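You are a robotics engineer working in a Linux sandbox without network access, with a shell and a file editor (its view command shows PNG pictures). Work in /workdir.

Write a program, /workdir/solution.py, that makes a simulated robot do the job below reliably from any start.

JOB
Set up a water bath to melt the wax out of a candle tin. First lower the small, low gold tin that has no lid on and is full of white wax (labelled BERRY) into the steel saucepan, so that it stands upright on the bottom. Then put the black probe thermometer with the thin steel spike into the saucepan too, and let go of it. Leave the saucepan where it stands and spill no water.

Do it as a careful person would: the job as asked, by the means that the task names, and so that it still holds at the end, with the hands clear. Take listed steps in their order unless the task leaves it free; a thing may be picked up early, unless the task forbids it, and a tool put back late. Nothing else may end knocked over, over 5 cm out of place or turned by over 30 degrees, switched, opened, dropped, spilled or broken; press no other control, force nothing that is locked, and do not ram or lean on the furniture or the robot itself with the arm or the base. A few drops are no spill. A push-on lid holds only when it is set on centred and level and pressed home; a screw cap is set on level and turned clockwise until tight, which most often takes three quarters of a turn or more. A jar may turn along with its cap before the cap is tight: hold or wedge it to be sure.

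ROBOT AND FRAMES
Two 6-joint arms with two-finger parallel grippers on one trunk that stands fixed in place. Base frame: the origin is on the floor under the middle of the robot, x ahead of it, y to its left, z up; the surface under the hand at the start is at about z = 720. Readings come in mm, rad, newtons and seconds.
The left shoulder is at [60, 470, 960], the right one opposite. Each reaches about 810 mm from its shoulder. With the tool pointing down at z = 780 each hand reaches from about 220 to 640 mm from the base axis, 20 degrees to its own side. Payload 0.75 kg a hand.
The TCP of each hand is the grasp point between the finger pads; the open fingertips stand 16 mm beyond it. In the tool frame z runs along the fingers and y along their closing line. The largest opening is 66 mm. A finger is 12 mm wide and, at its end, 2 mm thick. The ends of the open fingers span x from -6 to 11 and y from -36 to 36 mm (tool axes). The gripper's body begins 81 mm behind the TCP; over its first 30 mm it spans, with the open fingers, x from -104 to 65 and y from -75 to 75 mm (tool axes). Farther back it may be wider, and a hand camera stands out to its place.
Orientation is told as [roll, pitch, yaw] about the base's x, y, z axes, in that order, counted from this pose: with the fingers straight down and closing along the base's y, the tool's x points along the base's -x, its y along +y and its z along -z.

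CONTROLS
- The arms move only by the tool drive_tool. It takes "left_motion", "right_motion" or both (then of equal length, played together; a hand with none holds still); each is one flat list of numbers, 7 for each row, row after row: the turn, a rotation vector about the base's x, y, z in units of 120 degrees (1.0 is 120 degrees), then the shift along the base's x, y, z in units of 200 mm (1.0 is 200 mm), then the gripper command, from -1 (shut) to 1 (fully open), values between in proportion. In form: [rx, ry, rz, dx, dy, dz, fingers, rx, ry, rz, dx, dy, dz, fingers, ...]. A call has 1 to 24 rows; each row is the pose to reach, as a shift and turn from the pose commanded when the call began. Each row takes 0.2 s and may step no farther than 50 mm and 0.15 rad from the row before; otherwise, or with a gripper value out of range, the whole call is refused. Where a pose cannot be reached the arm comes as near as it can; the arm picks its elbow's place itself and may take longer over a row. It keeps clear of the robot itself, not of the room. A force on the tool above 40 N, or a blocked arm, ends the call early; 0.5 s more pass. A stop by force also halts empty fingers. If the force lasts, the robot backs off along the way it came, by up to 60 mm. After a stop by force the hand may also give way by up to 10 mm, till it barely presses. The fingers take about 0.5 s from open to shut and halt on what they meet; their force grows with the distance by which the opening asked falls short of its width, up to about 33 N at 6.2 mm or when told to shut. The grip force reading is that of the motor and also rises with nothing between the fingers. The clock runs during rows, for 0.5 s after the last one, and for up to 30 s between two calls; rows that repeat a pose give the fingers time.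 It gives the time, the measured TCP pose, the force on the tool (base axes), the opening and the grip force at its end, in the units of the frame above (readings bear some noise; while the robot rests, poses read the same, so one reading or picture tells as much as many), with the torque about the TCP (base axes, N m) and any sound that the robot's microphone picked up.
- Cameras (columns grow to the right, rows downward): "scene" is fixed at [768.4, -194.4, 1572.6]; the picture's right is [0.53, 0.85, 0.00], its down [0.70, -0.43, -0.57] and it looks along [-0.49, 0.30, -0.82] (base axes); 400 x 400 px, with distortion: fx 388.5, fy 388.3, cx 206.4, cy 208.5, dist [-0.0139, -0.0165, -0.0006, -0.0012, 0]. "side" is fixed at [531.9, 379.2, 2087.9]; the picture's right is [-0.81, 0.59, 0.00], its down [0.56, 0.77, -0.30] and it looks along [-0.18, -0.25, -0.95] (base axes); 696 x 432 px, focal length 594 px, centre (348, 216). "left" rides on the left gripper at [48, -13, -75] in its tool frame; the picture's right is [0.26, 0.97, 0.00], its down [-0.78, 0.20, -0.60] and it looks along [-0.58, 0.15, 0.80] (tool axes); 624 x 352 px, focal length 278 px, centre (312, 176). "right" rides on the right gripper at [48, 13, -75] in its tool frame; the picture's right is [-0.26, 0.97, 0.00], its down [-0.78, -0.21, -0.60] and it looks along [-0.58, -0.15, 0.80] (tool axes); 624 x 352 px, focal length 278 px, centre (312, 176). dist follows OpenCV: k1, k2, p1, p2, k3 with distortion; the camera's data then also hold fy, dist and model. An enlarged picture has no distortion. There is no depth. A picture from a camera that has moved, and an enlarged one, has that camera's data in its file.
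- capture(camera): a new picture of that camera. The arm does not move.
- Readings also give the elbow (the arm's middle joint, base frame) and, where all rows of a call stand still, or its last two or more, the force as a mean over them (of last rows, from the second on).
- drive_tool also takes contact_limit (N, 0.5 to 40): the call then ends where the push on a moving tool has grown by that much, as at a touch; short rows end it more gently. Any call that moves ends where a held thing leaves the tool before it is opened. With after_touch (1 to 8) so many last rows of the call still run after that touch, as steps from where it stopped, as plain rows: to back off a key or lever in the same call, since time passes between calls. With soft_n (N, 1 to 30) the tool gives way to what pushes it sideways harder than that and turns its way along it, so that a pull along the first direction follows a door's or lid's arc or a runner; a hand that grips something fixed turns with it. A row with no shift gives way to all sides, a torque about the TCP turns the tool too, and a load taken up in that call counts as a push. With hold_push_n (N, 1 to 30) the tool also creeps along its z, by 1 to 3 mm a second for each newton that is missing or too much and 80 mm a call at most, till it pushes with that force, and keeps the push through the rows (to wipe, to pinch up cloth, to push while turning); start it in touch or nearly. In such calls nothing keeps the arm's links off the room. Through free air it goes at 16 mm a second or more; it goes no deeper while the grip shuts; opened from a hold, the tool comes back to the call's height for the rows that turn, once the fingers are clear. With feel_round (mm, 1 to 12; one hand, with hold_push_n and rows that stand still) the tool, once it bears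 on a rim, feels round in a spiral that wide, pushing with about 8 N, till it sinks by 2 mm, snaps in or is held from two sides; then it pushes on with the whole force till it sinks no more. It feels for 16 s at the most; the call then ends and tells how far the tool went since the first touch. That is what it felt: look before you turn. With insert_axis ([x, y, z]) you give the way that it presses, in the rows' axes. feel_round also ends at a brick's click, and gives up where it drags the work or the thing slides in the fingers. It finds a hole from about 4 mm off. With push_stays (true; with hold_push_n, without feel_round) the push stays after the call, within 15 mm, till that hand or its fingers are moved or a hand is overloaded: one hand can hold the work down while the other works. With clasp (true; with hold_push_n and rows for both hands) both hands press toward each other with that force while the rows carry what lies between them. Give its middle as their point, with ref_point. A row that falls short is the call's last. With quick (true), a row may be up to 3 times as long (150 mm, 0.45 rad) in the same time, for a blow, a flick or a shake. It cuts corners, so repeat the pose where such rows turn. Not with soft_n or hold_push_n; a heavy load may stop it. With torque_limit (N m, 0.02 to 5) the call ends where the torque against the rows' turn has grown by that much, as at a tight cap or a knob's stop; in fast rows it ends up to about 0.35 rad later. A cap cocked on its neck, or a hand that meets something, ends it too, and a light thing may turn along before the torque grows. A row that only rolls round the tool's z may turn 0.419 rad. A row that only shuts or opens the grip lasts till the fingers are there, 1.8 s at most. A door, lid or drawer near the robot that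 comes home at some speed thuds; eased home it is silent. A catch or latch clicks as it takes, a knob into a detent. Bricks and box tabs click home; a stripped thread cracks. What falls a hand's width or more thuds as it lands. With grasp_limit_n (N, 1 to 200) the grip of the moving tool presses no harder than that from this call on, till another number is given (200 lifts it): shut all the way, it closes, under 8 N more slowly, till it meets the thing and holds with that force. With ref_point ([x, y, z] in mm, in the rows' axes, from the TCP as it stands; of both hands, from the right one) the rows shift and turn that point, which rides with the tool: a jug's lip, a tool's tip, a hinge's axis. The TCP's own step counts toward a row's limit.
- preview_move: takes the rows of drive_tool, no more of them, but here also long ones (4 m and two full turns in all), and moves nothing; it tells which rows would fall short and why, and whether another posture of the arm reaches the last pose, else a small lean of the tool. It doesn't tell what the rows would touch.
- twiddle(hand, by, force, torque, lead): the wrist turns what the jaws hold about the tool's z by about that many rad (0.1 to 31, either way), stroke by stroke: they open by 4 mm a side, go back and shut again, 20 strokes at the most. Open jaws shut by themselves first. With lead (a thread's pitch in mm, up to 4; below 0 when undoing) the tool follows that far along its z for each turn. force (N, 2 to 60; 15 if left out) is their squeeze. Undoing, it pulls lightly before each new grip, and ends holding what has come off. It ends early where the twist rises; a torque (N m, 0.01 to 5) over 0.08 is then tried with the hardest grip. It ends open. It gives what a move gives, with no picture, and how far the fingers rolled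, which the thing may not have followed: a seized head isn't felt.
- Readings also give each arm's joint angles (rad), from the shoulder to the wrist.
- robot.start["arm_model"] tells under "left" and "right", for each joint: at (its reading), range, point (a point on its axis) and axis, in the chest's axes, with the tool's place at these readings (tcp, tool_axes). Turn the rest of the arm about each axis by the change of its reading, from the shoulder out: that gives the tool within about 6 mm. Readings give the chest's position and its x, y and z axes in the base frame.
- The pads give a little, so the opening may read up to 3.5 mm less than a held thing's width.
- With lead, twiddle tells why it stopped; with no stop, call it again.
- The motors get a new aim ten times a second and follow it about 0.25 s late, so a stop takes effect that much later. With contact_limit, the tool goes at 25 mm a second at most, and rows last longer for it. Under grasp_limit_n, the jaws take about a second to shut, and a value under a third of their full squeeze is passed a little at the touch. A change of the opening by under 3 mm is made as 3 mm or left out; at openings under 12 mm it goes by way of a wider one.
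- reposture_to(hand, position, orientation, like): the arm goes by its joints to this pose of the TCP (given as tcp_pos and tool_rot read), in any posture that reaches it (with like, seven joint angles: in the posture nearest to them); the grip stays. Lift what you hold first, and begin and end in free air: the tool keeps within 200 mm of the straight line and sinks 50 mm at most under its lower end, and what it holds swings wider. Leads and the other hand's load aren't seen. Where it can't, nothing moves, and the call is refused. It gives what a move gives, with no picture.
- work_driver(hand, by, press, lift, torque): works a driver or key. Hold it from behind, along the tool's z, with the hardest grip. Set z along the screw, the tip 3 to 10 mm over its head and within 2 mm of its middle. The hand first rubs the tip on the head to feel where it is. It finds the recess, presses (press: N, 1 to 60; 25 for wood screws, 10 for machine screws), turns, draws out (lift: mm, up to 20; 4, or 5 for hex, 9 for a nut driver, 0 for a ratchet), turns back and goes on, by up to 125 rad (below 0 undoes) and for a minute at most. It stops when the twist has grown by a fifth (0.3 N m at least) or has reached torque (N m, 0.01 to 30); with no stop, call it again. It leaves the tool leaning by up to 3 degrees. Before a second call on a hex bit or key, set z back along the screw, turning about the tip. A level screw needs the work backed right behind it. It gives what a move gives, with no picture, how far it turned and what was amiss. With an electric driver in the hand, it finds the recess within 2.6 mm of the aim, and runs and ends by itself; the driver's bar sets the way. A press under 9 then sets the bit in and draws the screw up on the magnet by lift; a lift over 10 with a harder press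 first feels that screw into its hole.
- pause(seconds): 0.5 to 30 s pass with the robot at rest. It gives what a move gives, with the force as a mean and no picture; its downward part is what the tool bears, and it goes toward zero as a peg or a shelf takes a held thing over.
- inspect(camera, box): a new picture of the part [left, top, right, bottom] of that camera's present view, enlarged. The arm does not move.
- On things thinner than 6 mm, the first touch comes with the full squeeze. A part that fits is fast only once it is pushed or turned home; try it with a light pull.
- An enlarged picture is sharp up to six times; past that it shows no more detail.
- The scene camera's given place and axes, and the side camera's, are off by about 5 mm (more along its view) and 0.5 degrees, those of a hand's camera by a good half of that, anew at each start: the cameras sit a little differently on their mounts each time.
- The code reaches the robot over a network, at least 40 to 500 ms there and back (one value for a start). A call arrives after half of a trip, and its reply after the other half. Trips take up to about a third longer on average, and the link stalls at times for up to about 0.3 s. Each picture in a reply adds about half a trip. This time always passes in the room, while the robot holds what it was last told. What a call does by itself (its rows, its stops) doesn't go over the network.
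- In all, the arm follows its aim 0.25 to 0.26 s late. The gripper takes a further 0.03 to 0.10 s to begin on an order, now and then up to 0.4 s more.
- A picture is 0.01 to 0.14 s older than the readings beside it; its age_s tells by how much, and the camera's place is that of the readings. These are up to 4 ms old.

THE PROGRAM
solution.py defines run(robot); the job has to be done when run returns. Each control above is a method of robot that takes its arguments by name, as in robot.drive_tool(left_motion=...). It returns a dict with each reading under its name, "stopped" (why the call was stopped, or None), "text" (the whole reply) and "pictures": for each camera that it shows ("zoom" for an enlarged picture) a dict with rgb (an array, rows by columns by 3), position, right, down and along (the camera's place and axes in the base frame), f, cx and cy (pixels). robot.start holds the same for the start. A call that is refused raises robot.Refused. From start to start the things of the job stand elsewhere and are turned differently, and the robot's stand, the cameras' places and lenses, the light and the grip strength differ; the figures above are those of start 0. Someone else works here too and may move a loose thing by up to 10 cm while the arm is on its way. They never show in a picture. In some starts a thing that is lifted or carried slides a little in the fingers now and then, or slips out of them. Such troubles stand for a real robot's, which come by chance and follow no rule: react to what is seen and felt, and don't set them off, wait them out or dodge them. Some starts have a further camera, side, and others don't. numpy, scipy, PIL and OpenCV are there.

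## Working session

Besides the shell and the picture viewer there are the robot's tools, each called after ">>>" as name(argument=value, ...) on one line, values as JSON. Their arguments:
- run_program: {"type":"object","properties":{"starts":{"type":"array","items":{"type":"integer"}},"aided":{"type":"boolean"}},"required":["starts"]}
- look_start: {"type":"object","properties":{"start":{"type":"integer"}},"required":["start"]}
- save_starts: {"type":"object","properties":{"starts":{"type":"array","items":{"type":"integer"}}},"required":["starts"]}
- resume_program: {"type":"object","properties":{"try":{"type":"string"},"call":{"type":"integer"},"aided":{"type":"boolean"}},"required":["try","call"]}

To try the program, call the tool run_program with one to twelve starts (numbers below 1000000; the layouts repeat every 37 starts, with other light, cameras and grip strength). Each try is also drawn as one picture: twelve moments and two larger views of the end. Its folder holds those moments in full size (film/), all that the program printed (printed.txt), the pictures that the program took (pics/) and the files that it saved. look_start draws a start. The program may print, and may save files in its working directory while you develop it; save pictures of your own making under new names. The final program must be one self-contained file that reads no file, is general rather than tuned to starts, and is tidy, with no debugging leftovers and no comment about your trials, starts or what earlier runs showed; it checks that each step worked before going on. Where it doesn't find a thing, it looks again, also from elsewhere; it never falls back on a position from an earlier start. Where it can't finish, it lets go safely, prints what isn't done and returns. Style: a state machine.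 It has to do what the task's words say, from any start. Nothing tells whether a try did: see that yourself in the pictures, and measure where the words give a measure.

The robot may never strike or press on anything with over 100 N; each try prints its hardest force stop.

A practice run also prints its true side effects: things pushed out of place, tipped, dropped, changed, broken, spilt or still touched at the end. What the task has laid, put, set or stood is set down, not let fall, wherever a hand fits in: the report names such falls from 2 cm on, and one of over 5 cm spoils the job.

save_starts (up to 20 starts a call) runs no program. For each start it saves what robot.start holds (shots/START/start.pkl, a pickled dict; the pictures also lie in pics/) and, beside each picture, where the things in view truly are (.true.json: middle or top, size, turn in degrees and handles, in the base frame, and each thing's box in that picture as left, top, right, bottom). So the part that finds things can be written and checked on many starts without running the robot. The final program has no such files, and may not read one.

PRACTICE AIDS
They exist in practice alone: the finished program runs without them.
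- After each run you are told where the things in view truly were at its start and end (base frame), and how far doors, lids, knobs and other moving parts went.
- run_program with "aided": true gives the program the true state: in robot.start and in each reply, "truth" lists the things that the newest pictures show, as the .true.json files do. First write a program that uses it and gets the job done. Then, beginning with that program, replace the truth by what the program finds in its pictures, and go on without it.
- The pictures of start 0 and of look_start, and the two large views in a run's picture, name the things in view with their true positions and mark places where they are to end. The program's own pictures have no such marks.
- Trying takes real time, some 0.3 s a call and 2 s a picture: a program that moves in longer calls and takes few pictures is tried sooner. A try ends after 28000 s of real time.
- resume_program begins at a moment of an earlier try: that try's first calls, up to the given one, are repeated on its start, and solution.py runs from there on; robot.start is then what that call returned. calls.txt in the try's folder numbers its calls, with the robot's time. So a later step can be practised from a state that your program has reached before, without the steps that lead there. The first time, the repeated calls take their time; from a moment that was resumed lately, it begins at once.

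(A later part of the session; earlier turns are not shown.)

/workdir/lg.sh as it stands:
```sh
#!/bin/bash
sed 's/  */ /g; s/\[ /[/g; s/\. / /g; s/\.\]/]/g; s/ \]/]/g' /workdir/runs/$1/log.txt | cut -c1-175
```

>>> resume_program(try="041_start183", call=137)

```text
start 183: the program ran to its end; ended at 526 s after 251 calls; force stops 0; side effects: none; picture: runs/044_start183/film.png
truly, at the start (base frame, mm): candle tin middle [538.0, -155.0, 738.0], turned 158.0 degrees; saucepan top [337.0, 48.0, 726.0], turned 102.0 degrees; probe thermometer middle [271.0, -129.0, 728.0], turned 169.0 degrees; saucepan middle [322.0, 118.0, 763.0], turned 102.0 degrees; thermometer power button middle [346.0, -143.0, 738.0], slid to -0.0 (shut 0.0, open 1.0); tin lid middle [400.0, -350.0, 726.0], turned -90.0 degrees; crumpled tissue middle [605.0, -26.0, 729.0], its own corners [[578.0, 10.0, 726.0], [584.0, -53.0, 720.0], [632.0, -56.0, 720.0], [626.0, -1.0, 721.0]], 61% lying open; scale power button middle [707.0, -183.0, 744.0], slid to -0.0 (shut 0.0, open 1.0); scale tare button middle [709.0, -200.0, 744.0], slid to -0.0 (shut 0.0, open 1.0); scale light button middle [712.0, -217.0, 744.0], slid to -0.0 (shut 0.0, open 1.0); paper tissue middle [665.0, -337.0, 720.0], its own corners [[593.0, -324.0, 720.0], [647.0, -408.0, 720.0], [736.0, -351.0, 720.0], [683.0, -267.0, 720.0]], 100% lying open; notebook cover middle [638.0, -390.0, 726.0], turned to -0.0 degrees (shut 0.0, open 178.0); notebook middle [638.0, -390.0, 723.0], turned -76.0 degrees; lighter middle [694.0, 18.0, 726.0], turned -60.0 degrees
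truly, at the end (base frame, mm): candle tin middle [351.0, 68.0, 744.0], turned 178.0 degrees; saucepan top [337.0, 60.0, 726.0], turned 105.0 degrees; probe thermometer middle [320.0, 65.0, 774.0], turned -82.0 degrees; saucepan middle [318.0, 130.0, 763.0], turned 105.0 degrees; tin lid middle [400.0, -350.0, 726.0], turned -90.0 degrees
truly, parts that move: thermometer power button slides from 0 (shut) to 1 (open) mm: -0 at the start, -0 to -0 on the way, -0 at the end; scale power button slides from 0 (shut) to 1 (open) mm: -0 at the start, -0 to -0 on the way, -0 at the end; scale tare button slides from 0 (shut) to 1 (open) mm: -0 at the start, -0 to -0 on the way, -0 at the end; scale light button slides from 0 (shut) to 1 (open) mm: -0 at the start, -0 to -0 on the way, -0 at the end; notebook cover turns from 0 (shut) to 178 (open) degrees: -0 at the start, -0 to -0 on the way, -0 at the end; lighter button slides from 0 (shut) to 4 (open) mm: -0 at the start, -0 to -0 on the way, -0 at the end; gas knob turns from 0 (shut) to -120 (open) degrees: -0 at the start, -0 to -0 on the way, -0 at the end
resumed ['left', 'right', 'scene', 'side']
Done: the tin stands in the saucepan and the thermometer leans in it.
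t526 surveys 5 approaches 4 grasps 4 rake search rake search rake search put_back put_back put_back search search recover
```

```bash
cd /workdir && ./lg.sh 044_start183 | cut -c1-190 | head -170
```

```text
== survey t167
 fit o005 sauce ok sup 0.74 seen 1.00 [332.9 48.6 720] d [-0.1 -2.4 0] n [0 0] yaw 0
 fit o006 candl NO sup 0.11 seen 1.00 [509.5 326.5 720] d [1 4 0] n [0 0] yaw 0
 fit o007 candl ok sup 0.84 seen 1.00 [351.4 60.5 720] d [1.9 0.5 0] n [0 0] yaw 0
 fit o008 therm ok sup 0.74 seen 1.00 [344.3 -61.2 720] d [-1.7 0.8 0] n [0 0] yaw -179
== plan t167
== check_pan t167
 l t174 cmd [-32.3 -422.7 -110.5] [1.3 -0.1 -0] got [-34.2 -416.7 -113.6] [2.2 -0.3 0.2] at [265 54.5 923.9] F [-7 16 -3] op 66.0 
 l t175 cmd [1.9 -6 3.1] [-0.9 0.2 -0.2] got [2.7 -6.7 3.8] [-0.8 -0.2 -0] at [267.7 47.8 927.7] F [-9 18 -3] op 66.0 
 fit o010 sauce ok sup 0.92 seen 0.71 [321.8 30 723.8] d [-11.1 -18.6 3.8] n [2.9 3.4] yaw 102
 fit o010 candl ok sup 0.91 seen 1.00 [348 49 729.7] d [2.4 0.8 -2.4] n [-1.6 -0.4] yaw -0
== plan t175
== rake t175
== search t175
 l t179 cmd [32.4 422.2 102.3] [-4.2 -1.4 -0.2] got [31.4 413.2 95.9] [-4.2 4.9 -0.5] at [299.1 461 1023.6] F [0 -1 -9] op 66.0 
== survey t179
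 fit o013 therm ok sup 0.75 seen 1.00 [345.5 -61.2 720] d [-0.5 0.8 0] n [0 0] yaw -179
== plan t179
== rake t179
== search t179
 r t185 cmd [-50.9 138.5 -162.5] [2.2 1 -0] got [-48.9 136.3 -151.2] [2.2 -0.2 0.2] at [252.5 -331.6 896.3] F [1 -1 6] op 66.0 
 r t186 cmd [-2 2.2 -11.3] [0 1.2 -0.1] got [-2.4 2.9 -12] [-0.1 0.9 -0.4] at [250.1 -328.7 884.3] F [-2 -1 6] op 66.0 
 fit o014 therm NO sup 0.26 seen 1.00 [220.3 -461.2 706.7] d [0.3 -3.2 -13.3] n [-0.5 3.9] yaw -81
 fit o014 therm NO sup 0.24 seen 0.43 [205.3 -375.3 719.4] d [3.3 20.7 -0.6] n [0.1 0.6] yaw 91
 fit o014 therm NO sup 0.07 seen 0.51 [176.4 -498 718.2] d [4.4 12 -1.8] n [0.1 0.3] yaw -103
 r t191 cmd [180.4 -0.3 0.7] [0.1 0.3 -0] got [176 1.4 -2.8] [0.1 1 0.3] at [426.1 -327.3 881.5] F [-13 -4 0] op 66.0 
 fit o015 therm NO sup 0.17 seen 1.00 [559.8 -338.4 719.9] d [-4.2 -8.4 -0.1] n [0.7 0.5] yaw 39
 fit o015 therm NO sup 0.33 seen 1.00 [654.6 -274.5 720.3] d [16.6 7.5 0.3] n [-2.1 -1.1] yaw -155
 fit o015 therm NO sup 0.27 seen 1.00 [708.4 -248.4 713.8] d [-7.6 -0.4 -6.2] n [7.3 3.3] yaw -155
 r t195 cmd [4.4 217.9 3.5] [-0 -0.7 0] got [6.9 213.4 -0.6] [-0.2 -0.4 -0.3] at [433 -113.9 880.9] F [-14 -13 -1] op 66.0 
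 r t196 cmd [-2.5 4.5 4.1] [0.2 -0.3 0.3] got [-1.5 4.6 2.8] [0.1 -0.1 0.5] at [431.5 -109.3 883.7] F [-12 -13 -1] op 66.0 
 fit o016 therm NO sup 0.48 seen 0.42 [742.7 19.5 706.5] d [16.7 13.5 -13.5] n [3.5 1.5] yaw 24
 fit o016 therm NO sup 0.31 seen 0.95 [791.7 -229.6 716.7] d [13.7 -11.6 -3.3] n [-0 -0.1] yaw -96
 fit o016 therm NO sup 0.33 seen 0.93 [773.2 -99.7 728.1] d [-12.8 -1.7 8.1] n [-0.3 4.1] yaw 99
 r t201 cmd [-181 -0.4 1.3] [0.1 -0.2 -0] got [-181.3 -5 -8.3] [-1.4 0.1 0.1] at [250.2 -114.3 875.4] F [8 14 -4] op 66.0 
 r t202 cmd [0.3 4.6 9.6] [1.5 -0.3 -0.1] got [-2.2 1.7 5] [0.8 -0.2 -0.3] at [248 -112.6 880.4] F [2 2 -7] op 66.0 
 fit o017 therm ok sup 0.74 seen 0.84 [351.7 -59.7 719.7] d [1.7 2.3 -0.3] n [-0.4 -0] yaw -173
== survey t202
== plan t202
== rake t202
 r t205 cmd [31.6 53.4 4.6] [0.7 -0.1 0] got [31.5 59.4 21.3] [2.6 -1.2 0] at [279.5 -53.2 901.7] F [-8 -13 0] op 66.0 
 r t206 cmd [0.1 -6 -16.7] [-1.9 1.1 -0] got [1.3 -0.9 -13.7] [-1.4 0.8 0.1] at [280.8 -54.1 888] F [0 2 6] op 66.0 
 r t207 cmd [-1.2 -5.1 -28.3] [-0.5 0.3 -0.1] got [-1.1 -4.5 -26] [-0.4 0.2 -0.1] at [279.7 -58.6 862] F [0 3 6] op 66.0 
 fit o020 sauce ok sup 0.89 seen 0.38 [335.8 45.3 714.1] d [3.7 3 -12] n [-2.5 2.3] yaw 102
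 fit o020 therm ok sup 0.62 seen 0.89 [345.8 -60.3 736.4] d [-5.9 -0.6 16.7] n [4 0.5] yaw -173
 fit o020 therm ok sup 0.62 seen 0.89 [345.8 -60.3 736.4] d [-5.9 -0.6 16.7] n [4 0.5] yaw -173
 fit o020 therm ok sup 0.75 seen 0.86 [335.6 -59.9 751.4] d [-26.1 1.8 31.7] n [9.3 0.9] yaw -175
 r t210 cmd [0 0 23] [0 0 0] got [-2.9 -7 1.1] [-2.1 1.2 0.1] at [276.8 -65.6 863.1] F [0 -1 -7] op 0.0 
 r t210 cmd [2.9 7 21.9] [2.1 -1.2 -0.1] got [4 6.6 19.4] [1.6 -0.9 -0.2] at [280.8 -59 882.5] F [-1 1 -9] op 0.0 
 r t214 cmd [1.3 -10.6 2.5] [21.6 0.7 66.3] got [3.1 -6.4 6.3] [23.8 3.6 65.2] at [283.9 -65.4 888.8] F [9 13 -5] op 0.0 
 r t215 cmd [-1.8 -4.2 -93.5] [-0.1 -3.6 0.4] got [0.2 -6.5 -75.6] [1.7 -4.6 0.7] at [284.1 -71.9 813.2] F [2 2 5] op 0.0 
 r t216 cmd [-2 2.3 -17.9] [-1.8 1.1 -0.3] got [-4.3 1.2 -21.8] [-1.8 1.2 -0.2] at [279.8 -70.7 791.4] F [-7 -12 4] op 0.0 
 r t217 cmd [-9 17 -49.6] [-0 -0.2 -0.1] got [-10.1 16.9 -47.2] [-0.5 -0 -0] at [269.7 -53.8 744.2] F [-7 -11 6] op 0.0 
 r t218 cmd [-0 -0 -3] [0 0 0] got [0.2 0.4 -3.1] [0 0 0] at [269.9 -53.4 741.1] F [-6 -9 6] op 0.0 
 r t219 cmd [-0 -0 -3] [0 0 0] got [0 0.2 -3.3] [0.1 -0 0.1] at [269.9 -53.2 737.8] F [-5 -8 7] op 0.0 
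 r t220 cmd [-0 -0 -3] [0 0 0] got [0.3 0.5 -1.5] [0.2 -0.1 -0.1] at [270.2 -52.7 736.3] F [-4 -5 6] op 0.0 
 r t220 cmd [-0 -0 -3] [0 0 0] got [-0.4 -0.8 -3.9] [-0.3 0.1 -0] at [269.8 -53.5 732.4] F [-6 -11 7] op 0.0 
 r t221 cmd [-0 -0 -3] [0 0 0] got [0.1 0.4 0] [0.2 0 0.2] at [269.9 -53.1 732.4] F [-4 -9 12] op 0.0 
 r t222 cmd [0 0 2.8] [0 0 0] got [-0.2 0.3 -0.1] [0 -0 -0.1] at [269.7 -52.8 732.3] F [-7 -12 10] op 0.0 
 r t224 cmd [12 -104.3 0] [-0 0 -0] got [9.6 -92 1.4] [0.8 0.2 -0] at [279.3 -144.8 733.7] F [5 16 4] op 0.0 
 r t225 cmd [4 5.9 12.3] [1.5 -1 0] got [3 -7 0] [-0.2 -0.2 0.1] at [282.3 -151.8 733.7] F [8 8 -10] op 0.0 
 r t227 cmd [11.3 -13.2 65.5] [0.2 0.2 -0.1] got [11.9 -12 63.7] [0.2 -0.1 -0.2] at [294.2 -163.8 797.4] F [3 5 -9] op 0.0 
 r t228 cmd [0 0 0] [0 0 0] got [-0.4 -0.7 0.9] [0 0.3 0.1] at [293.8 -164.5 798.3] F [7 7 -7] op 66.0 
== search t228
 r t229 cmd [0 0 86.7] [0 0 0] got [1.4 -0.1 84.1] [-0.1 -0 -0.2] at [295.2 -164.6 882.4] F [2 0 -9] op 66.0 
 r t233 cmd [4.9 -305.4 147.6] [-21.8 -0.8 -65.8] got [9.9 -300.4 156.1] [-22.3 -1.7 -64.6] at [305.1 -465 1038.5] F [3 0 -8] op 66.0 
== survey t233
 fit o023 therm ok sup 0.79 seen 1.00 [338.7 -68.5 720] d [-1.3 -2.5 0] n [0 0] yaw -120
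== plan t233
== view_pan t233 right thermometer cost 19.5 src [338.7 -68.5 720] hold [1.6 1.8 23.9] [-38.4 -15.1 -173] place [274 93.3 792.2] -60 skew [0 0 0]
 r t240 cmd [-48.5 494.2 -125] [9.7 -4.4 0.1] got [-48.5 492.1 -123.9] [8.6 -5.8 -0.6] at [256.6 27.1 914.6] F [-6 -18 -2] op 66.0 
 fit o024 sauce ok sup 0.89 seen 0.77 [348.2 47.7 723.1] d [16.2 -1 9.2] n [-3.1 2] yaw 102
 fit o024 candl ok sup 0.91 seen 1.00 [352.8 62.7 723.4] d [3 0.8 -1.8] n [-2.1 -0.4] yaw -0
== plan t240 right thermometer cost 19.5 src [338.7 -68.5 720] hold [1.6 1.8 23.9] [-38.4 -15.1 -173] place [274 93.3 792.2] -60 skew [3.6 -0.7 0]
== approach t240 right thermometer cost 16.2 src [338.7 -68.5 720] hold [-0.5 1.8 23.4] [-21.7 -15.5 -176.8] place [293.3 112.5 797.6] -75 skew [3.6 -0.7 0]
 r t243 cmd [75.6 -149.4 -29.6] [2.4 -6.6 60.6] got [71.1 -149.3 -39.5] [6.1 -7 60.2] at [327.7 -122.2 875.1] F [11 13 -4] op 50.0 
 r t244 cmd [4.5 -0.1 -32.6] [1.2 -2.3 -0] got [6.2 1.1 -13.2] [2.6 -3.6 -0.2] at [333.9 -121.1 861.9] F [1 1 6] op 50.0 
 r t245 cmd [-1.7 -1.2 -19.4] [-1.4 1.3 -0.1] got [-0.8 -1.2 -20.5] [-1 0.9 -0.3] at [333.1 -122.3 841.4] F [0 -1 6] op 50.0 
 fit o025 therm ok sup 0.67 seen 0.73 [335.4 -67.5 712.3] d [-3.3 1 -7.7] n [0 0] yaw -113
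 fit o025 therm ok sup 0.67 seen 0.73 [335.4 -67.5 712.3] d [-3.3 1 -7.7] n [0 0] yaw -113
 fit o025 therm ok sup 0.67 seen 0.73 [335.4 -67.5 712.4] d [-1.3 -1 -7.6] n [0 0] yaw -113
 r t249 cmd [8.5 35.9 -43.6] [-0.6 0.6 6.9] got [8.9 31.3 -48.1] [-1.1 0.8 6.7] at [342 -91 793.3] F [-9 -10 4] op 50.0 
 r t249 cmd [-0.6 5.5 1.7] [0.7 -0.4 0.2] got [-1.9 4.7 0.5] [0.8 0.1 0.3] at [340.1 -86.3 793.8] F [-8 -10 6] op 50.0 
 fit o026 therm ok sup 0.63 seen 0.68 [338.3 -67.4 712.1] d [2.9 0.1 -0.1] n [-1.2 -2.8] yaw -113
 fit o026 therm ok sup 0.63 seen 0.68 [338.3 -67.4 712.1] d [2.9 0.1 -0.1] n [-1.2 -2.8] yaw -113
 fit o026 therm ok sup 0.63 seen 0.68 [338.3 -67.4 712.1] d [-3.1 -11.9 -0.2] n [-1.1 -2.9] yaw -113
 r t253 cmd [2 8.9 -27.7] [-0.1 -0.5 0] got [1.4 8.2 -27] [-0.1 -0.7 0.3] at [341.5 -78.1 766.8] F [-8 -11 6] op 50.0 
 fit o027 therm ok sup 0.67 seen 0.68 [338.6 -67.8 713.4] d [0.5 0.1 1.3] n [-1.2 -2.9] yaw -113
 fit o027 therm ok sup 0.68 seen 0.68 [338.6 -67.9 713.4] d [0.5 0 1.3] n [-1.2 -2.8] yaw -113
 fit o027 therm ok sup 0.68 seen 0.68 [338.6 -67.8 713.4] d [-3.5 -13.9 1.3] n [-1.1 -3.1] yaw -113
 r t256 cmd [-0.7 7.2 -22.3] [-0 0.2 -0.3] got [-0.1 6.7 -22.3] [-0.1 -0.1 -0] at [341.4 -71.4 744.5] F [-8 -12 8] op 50.0 
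 r t257 cmd [-0 -0 -3] [0 0 0] got [0.1 0.5 -2.9] [-0 0 0] at [341.5 -70.9 741.6] F [-8 -12 8] op 50.0 
 r t258 cmd [-0 -0 -3] [0 0 0] got [0 0.6 -2.2] [-0 0 0] at [341.5 -70.3 739.4] F [-7 -10 7] op 50.0 
 r t259 cmd [-0 -0 -2.6] [0 0 0] got [0.4 0.7 -1.2] [0.1 -0.2 -0] at [341.9 -69.6 738.2] F [-6 -9 10] op 50.0 
 r t259 cmd [-0 -0 -1.5] [0 0 0] got [0.2 0.1 -0.1] [0 -0 -0] at [342.1 -69.5 738.1] F [-6 -8 11] op 50.0 
 r t260 cmd [0 0 2.2] [0 0 0] got [0 0.1 0] [-0 0 0] at [342.1 -69.4 738.1] F [-10 -14 9] op 49.8 
 fit o028 therm ok sup 0.61 seen 0.68 [337.3 -74.7 722] d [-1.1 -6.3 8.6] n [0 0] yaw -113
 fit o028 therm ok sup 0.63 seen 0.68 [337.4 -74.6 721.9] d [-1.1 -6.3 8.5] n [0 0] yaw -113
 fit o028 therm ok sup 0.63 seen 0.68 [337.2 -74.9 722.6] d [-9.2 -20.6 9.2] n [0 0] yaw -113
== grasp t260 right thermometer cost 16.2 src [337.3 -74.7 722] hold [-0.5 1.8 23.4] [-21.7 -15.5 -176.8] place [293.3 112.5 797.6] -75 skew [3.6 -0.7 0]
 r t264 cmd [0 0 0] [0 0 0] got [0.1 0.7 -1] [0.1 0.2 -0.2] at [342.2 -68.7 737.1] F [-9 -10 4] op 20.4 
 r t265 cmd [0 0 35] [0 0 0] got [-3.7 -4.1 15.5] [-1.5 1.3 -0.2] at [338.5 -72.8 752.6] F [7 8 -9] op 20.4 
 r t266 cmd [3.7 4.1 19.5] [1.4 -1.3 0.4] got [3 4.1 18.1] [1 -1.2 0.4] at [341.5 -68.7 770.7] F [6 6 -9] op 20.4 
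 fit o029 therm ok sup 0.59 seen 0.56 [337.1 -75.5 754.1] d [-1.4 -0.1 -1.2] n [1.2 3.1] yaw -112
 fit o029 therm ok sup 0.66 seen 0.50 [338.8 -68.6 749.5] d [0.3 6.9 -3] n [-0.8 -2] yaw -110
 fit o029 therm ok sup 0.59 seen 0.56 [336.8 -76.2 754.4] d [-1.7 -0.7 -0.9] n [1.8 4.2] yaw -112
== bring t266 right thermometer cost 16.2 src [337.3 -74.7 722] hold [-7 1.5 17.1] [-26.7 -15.1 -176.5] place [293.3 112.5 797.6] -75 skew [3.6 -0.7 0]
== put_back t266 right thermometer cost 16.2 src [337.3 -74.7 722] hold [-7 1.5 17.1] [-26.7 -15.1 -176.5] skew [3.6 -0.7 0]
 r t268 cmd [-0 -0.1 -19.6] [3.1 -1.3 -0.6] got [1.9 3.7 -6.4] [3.8 -1.9 -0.8] at [343.4 -65 764.3] F [4 6 -1] op 20.4 
 r t269 cmd [-1.9 -3.8 -13.2] [-0.8 0.7 -0.1] got [0.6 -1.1 -4] [0.3 -0.2 0.2] at [344 -66.1 760.3] F [-4 -5 4] op 20.4 
 r t270 cmd [-2.5 -2.7 -9.2] [-1 0.9 -0.3] got [-1.9 -2.9 -8.8] [-0.9 0.8 -0.3] at [342.1 -69 751.5] F [-1 -1 5] op 20.4 
 r t270 cmd [-0 -0 -3] [0 0 0] got [-0.8 -0.6 -3.6] [-0.2 0.2 -0.2] at [341.3 -69.6 747.9] F [-3 -4 6] op 20.4 
 r t271 cmd [-0 -0 -3] [0 0 0] got [-0.1 -0.3 -3.3] [0 -0 0.1] at [341.2 -69.9 744.6] F [-4 -4 6] op 20.4 
== release t271 right thermometer cost 16.2 src [337.3 -74.7 722] hold [-7 1.5 17.1] [-26.7 -15.1 -176.5] place [337.3 -74.7 722] -113 skew [3.6 -0.7 0]
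 r t272 cmd [0 0 0] [0 0 0] got [0.7 0.4 -0.4] [-0.2 -0 -0.1] at [341.9 -69.5 744.2] F [-9 -11 4] op 29.4 
 r t273 cmd [3.9 5.5 15.4] [1.5 -1 0] got [-0.4 1.1 0.1] [0.3 0.2 0] at [341.5 -68.4 744.3] F [5 6 -6] op 29.4 
 r t275 cmd [3.2 -24.3 65.9] [-0.3 -0.1 -0] got [4.8 -21.1 64.6] [-0.2 -0.4 0.1] at [346.3 -89.5 808.9] F [10 12 -8] op 29.4 
 fit o030 therm ok sup 0.64 seen 0.61 [334.2 -66.5 711.9] d [-2.8 9.3 -15.7] n [0 0] yaw -116
 fit o030 therm ok sup 0.66 seen 0.61 [334.2 -66.5 711.9] d [-2.8 9.3 -15.6] n [0 0] yaw -116
 fit o030 therm ok sup 0.63 seen 0.61 [334.2 -66.4 711.7] d [-0.8 9.3 -15.9] n [0 0] yaw -116
== plan t275 right thermometer cost 16.2 src [337.3 -74.7 722] hold [-7 1.5 17.1] [-26.7 -15.1 -176.5] place [337.3 -74.7 722] -113 skew [3.6 -0.7 0]
== approach t275 right thermometer cost 17.1 src [334.2 -66.5 711.9] hold [1.6 1.8 23.9] [-38.4 -15.1 -173] place [279.7 99 797.6] -60 skew [3.6 -0.7 0]
 r t279 cmd [0 0 76.1] [0 0 0] got [-0.1 -0.8 72.4] [-0.4 0.3 0.1] at [346.2 -90.3 881.3] F [1 1 -9] op 50.3 
 r t280 cmd [-23.7 -48.3 3.7] [7.7 -3.3 -1.7] got [-23 -44 10.8] [7.6 -3.3 -2] at [323.2 -134.3 892.1] F [10 12 -4] op 50.3 
 r t281 cmd [-0.7 -4.3 -68.8] [0 0 -0.2] got [0 -5.4 -48.4] [1.9 -1.6 -0.4] at [323.2 -139.7 843.7] F [2 2 6] op 50.3 
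 r t282 cmd [-0.7 1.1 -20.4] [-1.9 1.6 0] got [-2.3 -3.2 -25.2] [-2.2 2 -0.1] at [320.9 -142.9 818.5] F [-5 -8 6] op 50.3 
 fit o031 therm ok sup 0.50 seen 0.77 [325.3 -63.4 715.7] d [-8.9 3.1 3.9] n [0 0] yaw -112
 fit o031 therm ok sup 0.55 seen 0.75 [324.2 -67.1 717.8] d [-10 -0.6 5.9] n [0 0] yaw -112
 fit o031 therm ok sup 0.66 seen 0.77 [325.8 -56.3 709.6] d [-4.4 -7.8 -2.3] n [0 0] yaw -115
 r t286 cmd [4.9 55.1 -27] [0.4 -0.5 1.6] got [5 55.6 -28.5] [0.1 0 1.5] at [325.9 -87.3 790] F [-7 -9 6] op 50.3 
 fit o032 therm ok sup 0.68 seen 0.68 [332.5 -60.1 712.7] d [6.7 -3.8 3.1] n [-1.6 -3.4] yaw -115
 fit o032 therm ok sup 0.68 seen 0.68 [332.5 -60.1 712.7] d [6.7 -3.8 3.1] n [-1.6 -3.4] yaw -115
 fit o032 therm ok sup 0.67 seen 0.68 [332.5 -60.1 712.7] d [-5.3 -13.8 3.1] n [-1.6 -3.4] yaw -115
 r t289 cmd [6.5 10 -24.9] [0.2 -0.4 -0.7] got [7 9.9 -27.7] [0 -0.6 -0.7] at [332.9 -77.4 762.3] F [-6 -10 7] op 50.3 
 fit o033 therm ok sup 0.69 seen 0.68 [332.8 -60.5 713.6] d [0.6 0.2 1] n [-1.4 -2.9] yaw -115
 fit o033 therm ok sup 0.73 seen 0.68 [332.8 -60.4 713.6] d [0.6 0.4 0.9] n [-1.5 -3.1] yaw -115
 fit o033 therm NO sup 0.14 seen 0.97 [242.3 9.3 712.7] d [8.1 -8 0.1] n [0 -0] yaw 109
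 fit o033 therm ok sup 0.71 seen 0.68 [332.9 -60.5 713.8] d [-5.3 -3.8 1.1] n [-1.8 -3] yaw -115
 r t293 cmd [0.4 10.6 -17.7] [0.2 0.1 -0.1] got [-0.4 11 -16.5] [0.2 0.2 -0.1] at [332.5 -66.4 745.8] F [-6 -8 8] op 50.3 
 r t294 cmd [-0 -0 -3] [0 0 0] got [0.1 0.3 -2.9] [-0 0 0] at [332.6 -66.1 742.9] F [-6 -9 8] op 50.3 
 r t295 cmd [-0 -0 -3] [0 0 0] got [0 -0.2 -2.7] [0 -0 -0] at [332.6 -66.3 740.2] F [-6 -8 8] op 50.3 
 r t295 cmd [-0 -0 -2.8] [0 0 0] got [0.3 0.4 -1.7] [0.1 -0 -0] at [332.9 -65.9 738.5] F [-8 -9 10] op 50.3 
 r t296 cmd [-0 -0 -1.5] [0 0 0] got [0.3 0.6 0.1] [0.2 -0.1 -0.1] at [333.2 -65.3 738.6] F [-8 -14 15] op 50.2 
 r t297 cmd [0 0 3.9] [0 0 0] got [0.1 0.3 -0.1] [-0.2 -0.1 0.1] at [333.3 -65 738.5] F [-8 -9 6] op 50.2 
 fit o034 therm ok sup 0.62 seen 0.68 [332.5 -63.7 715.6] d [0 -2.7 2] n [0 0] yaw -114
 fit o034 therm ok sup 0.62 seen 0.68 [332.5 -63.7 715.6] d [0 -2.7 2] n [0 0] yaw -114
 fit o034 therm ok sup 0.62 seen 0.69 [333 -62.7 715.5] d [-5.5 -3.6 2] n [0 0] yaw -114
== grasp t297 right thermometer cost 17.1 src [332.5 -63.7 715.6] hold [1.6 1.8 23.9] [-38.4 -15.1 -173] place [279.7 99 797.6] -60 skew [3.6 -0.7 0]
 r t301 cmd [0 0 0] [0 0 0] got [-0.6 0.7 0] [0.1 0.2 0] at [332.7 -64.3 738.5] F [-2 -3 5] op 20.1 
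 r t302 cmd [0 0 35] [0 0 0] got [-1.4 -2.7 18.2] [-1.2 0.8 -0] at [331.3 -67 756.7] F [8 8 -12] op 20.1 
 r t303 cmd [1.4 2.7 16.8] [1.2 -0.8 0.1] got [1.6 2 14.8] [0.7 -0.6 0.1] at [332.9 -65 771.5] F [10 11 -11] op 20.1 
 fit o035 therm ok sup 0.70 seen 0.52 [332.3 -61.8 748.4] d [0.7 2.4 -0.4] n [-1 -2.3] yaw -111
 fit o035 therm ok sup 0.76 seen 0.52 [332.6 -61.2 748] d [1 3 2] n [-1.1 -2.6] yaw -111
 fit o035 therm ok sup 0.72 seen 0.52 [332.5 -61.3 748.1] d [0.9 2.9 -0.7] n [-1.5 -2.5] yaw -111
== bring t303 right thermometer cost 17.1 src [332.5 -63.7 715.6] hold [1.7 1.8 23.2] [34.6 14 174.1] place [279.7 99 797.6] -60 skew [3.6 -0.7 0]
 r t305 cmd [0 0 113.5] [0 0 0] got [-0.5 -0.2 111.6] [-0.1 0.1 -0.2] at [332.4 -65.2 883.1] F [2 0 -9] op 20.1 
 r t308 cmd [-54.5 170.9 35.6] [27 3.8 51.8] got [-46.2 172.7 52] [30.7 2.5 49.7] at [286.2 107.5 935.1] F [-13 -20 0] op 20.1 
 fit o036 therm ok sup 0.74 seen 0.52 [278.8 113.9 914.9] d [0.9 -4.7 -1.5] n [13.7 -24] yaw -59
 fit o036 therm ok sup 0.74 seen 0.52 [278.7 114 914.9] d [0.9 -4.6 1.3] n [13.8 -24.1] yaw -59
 fit o036 therm ok sup 0.72 seen 0.52 [278.4 114.5 914.9] d [0.6 -4.1 -1.5] n [13.7 -24.4] yaw -59
 fit o036 sauce NO sup 0.00 seen 0.00 [337.8 54.4 719.3] d [0 0 0] n [0 0] yaw 102
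 fit o036 sauce NO sup 0.02 seen 0.51 [314.4 280.3 724.8] d [0.6 6.9 5.6] n [-0.1 0.1] yaw 0
 fit o036 sauce NO sup 0.01 seen 0.48 [384.6 273.3 719.4] d [4.8 -0.1 0.2] n [-0.1 -0] yaw -0
== put_back t308 right thermometer cost 17.1 src [332.5 -63.7 715.6] hold [-1.6 3.3 22.1] [39.5 13.4 171.4] place [279.7 99 797.6] -60 skew [3.6 -0.7 0]
 r t313 cmd [50 -171.1 -30.1] [-27.9 -2.7 -55.9] got [44.9 -167.4 -40.8] [-31.4 -1.1 -52.8] at [331.1 -59.9 894.3] F [10 15 -4] op 20.1 
 r t314 cmd [5.1 -3.7 -119.6] [1.2 -0.9 -1.5] got [12 -0.3 -89.7] [3.4 -2.9 -2.6] at [343.1 -60.2 804.6] F [2 -1 12] op 20.1 
 r t315 cmd [-6.9 -3.4 -29.9] [-2.3 2 0.9] got [-11 -8.9 -39.4] [-3 2.6 1.2] at [332.1 -69.1 765.2] F [-2 -4 6] op 20.1 
 r t316 cmd [4.1 5.5 9.5] [0.7 -0.6 -0.1] got [2.7 3.1 2.3] [-0.1 -0.4 -0.1] at [334.8 -66 767.5] F [-6 -8 0] op 19.9 
 r t317 cmd [1.4 2.4 -17.8] [0.8 -0.1 0.1] got [-0.1 4.5 -12.9] [1 0.1 0] at [334.7 -61.5 754.6] F [-6 -8 8] op 20.1 
 r t318 cmd [1.5 -2.1 -4.9] [-0.2 -0.2 0] got [-0.2 -0.3 -5.1] [0.1 -0.1 0.3] at [334.5 -61.8 749.5] F [-6 -6 8] op 19.9 
```

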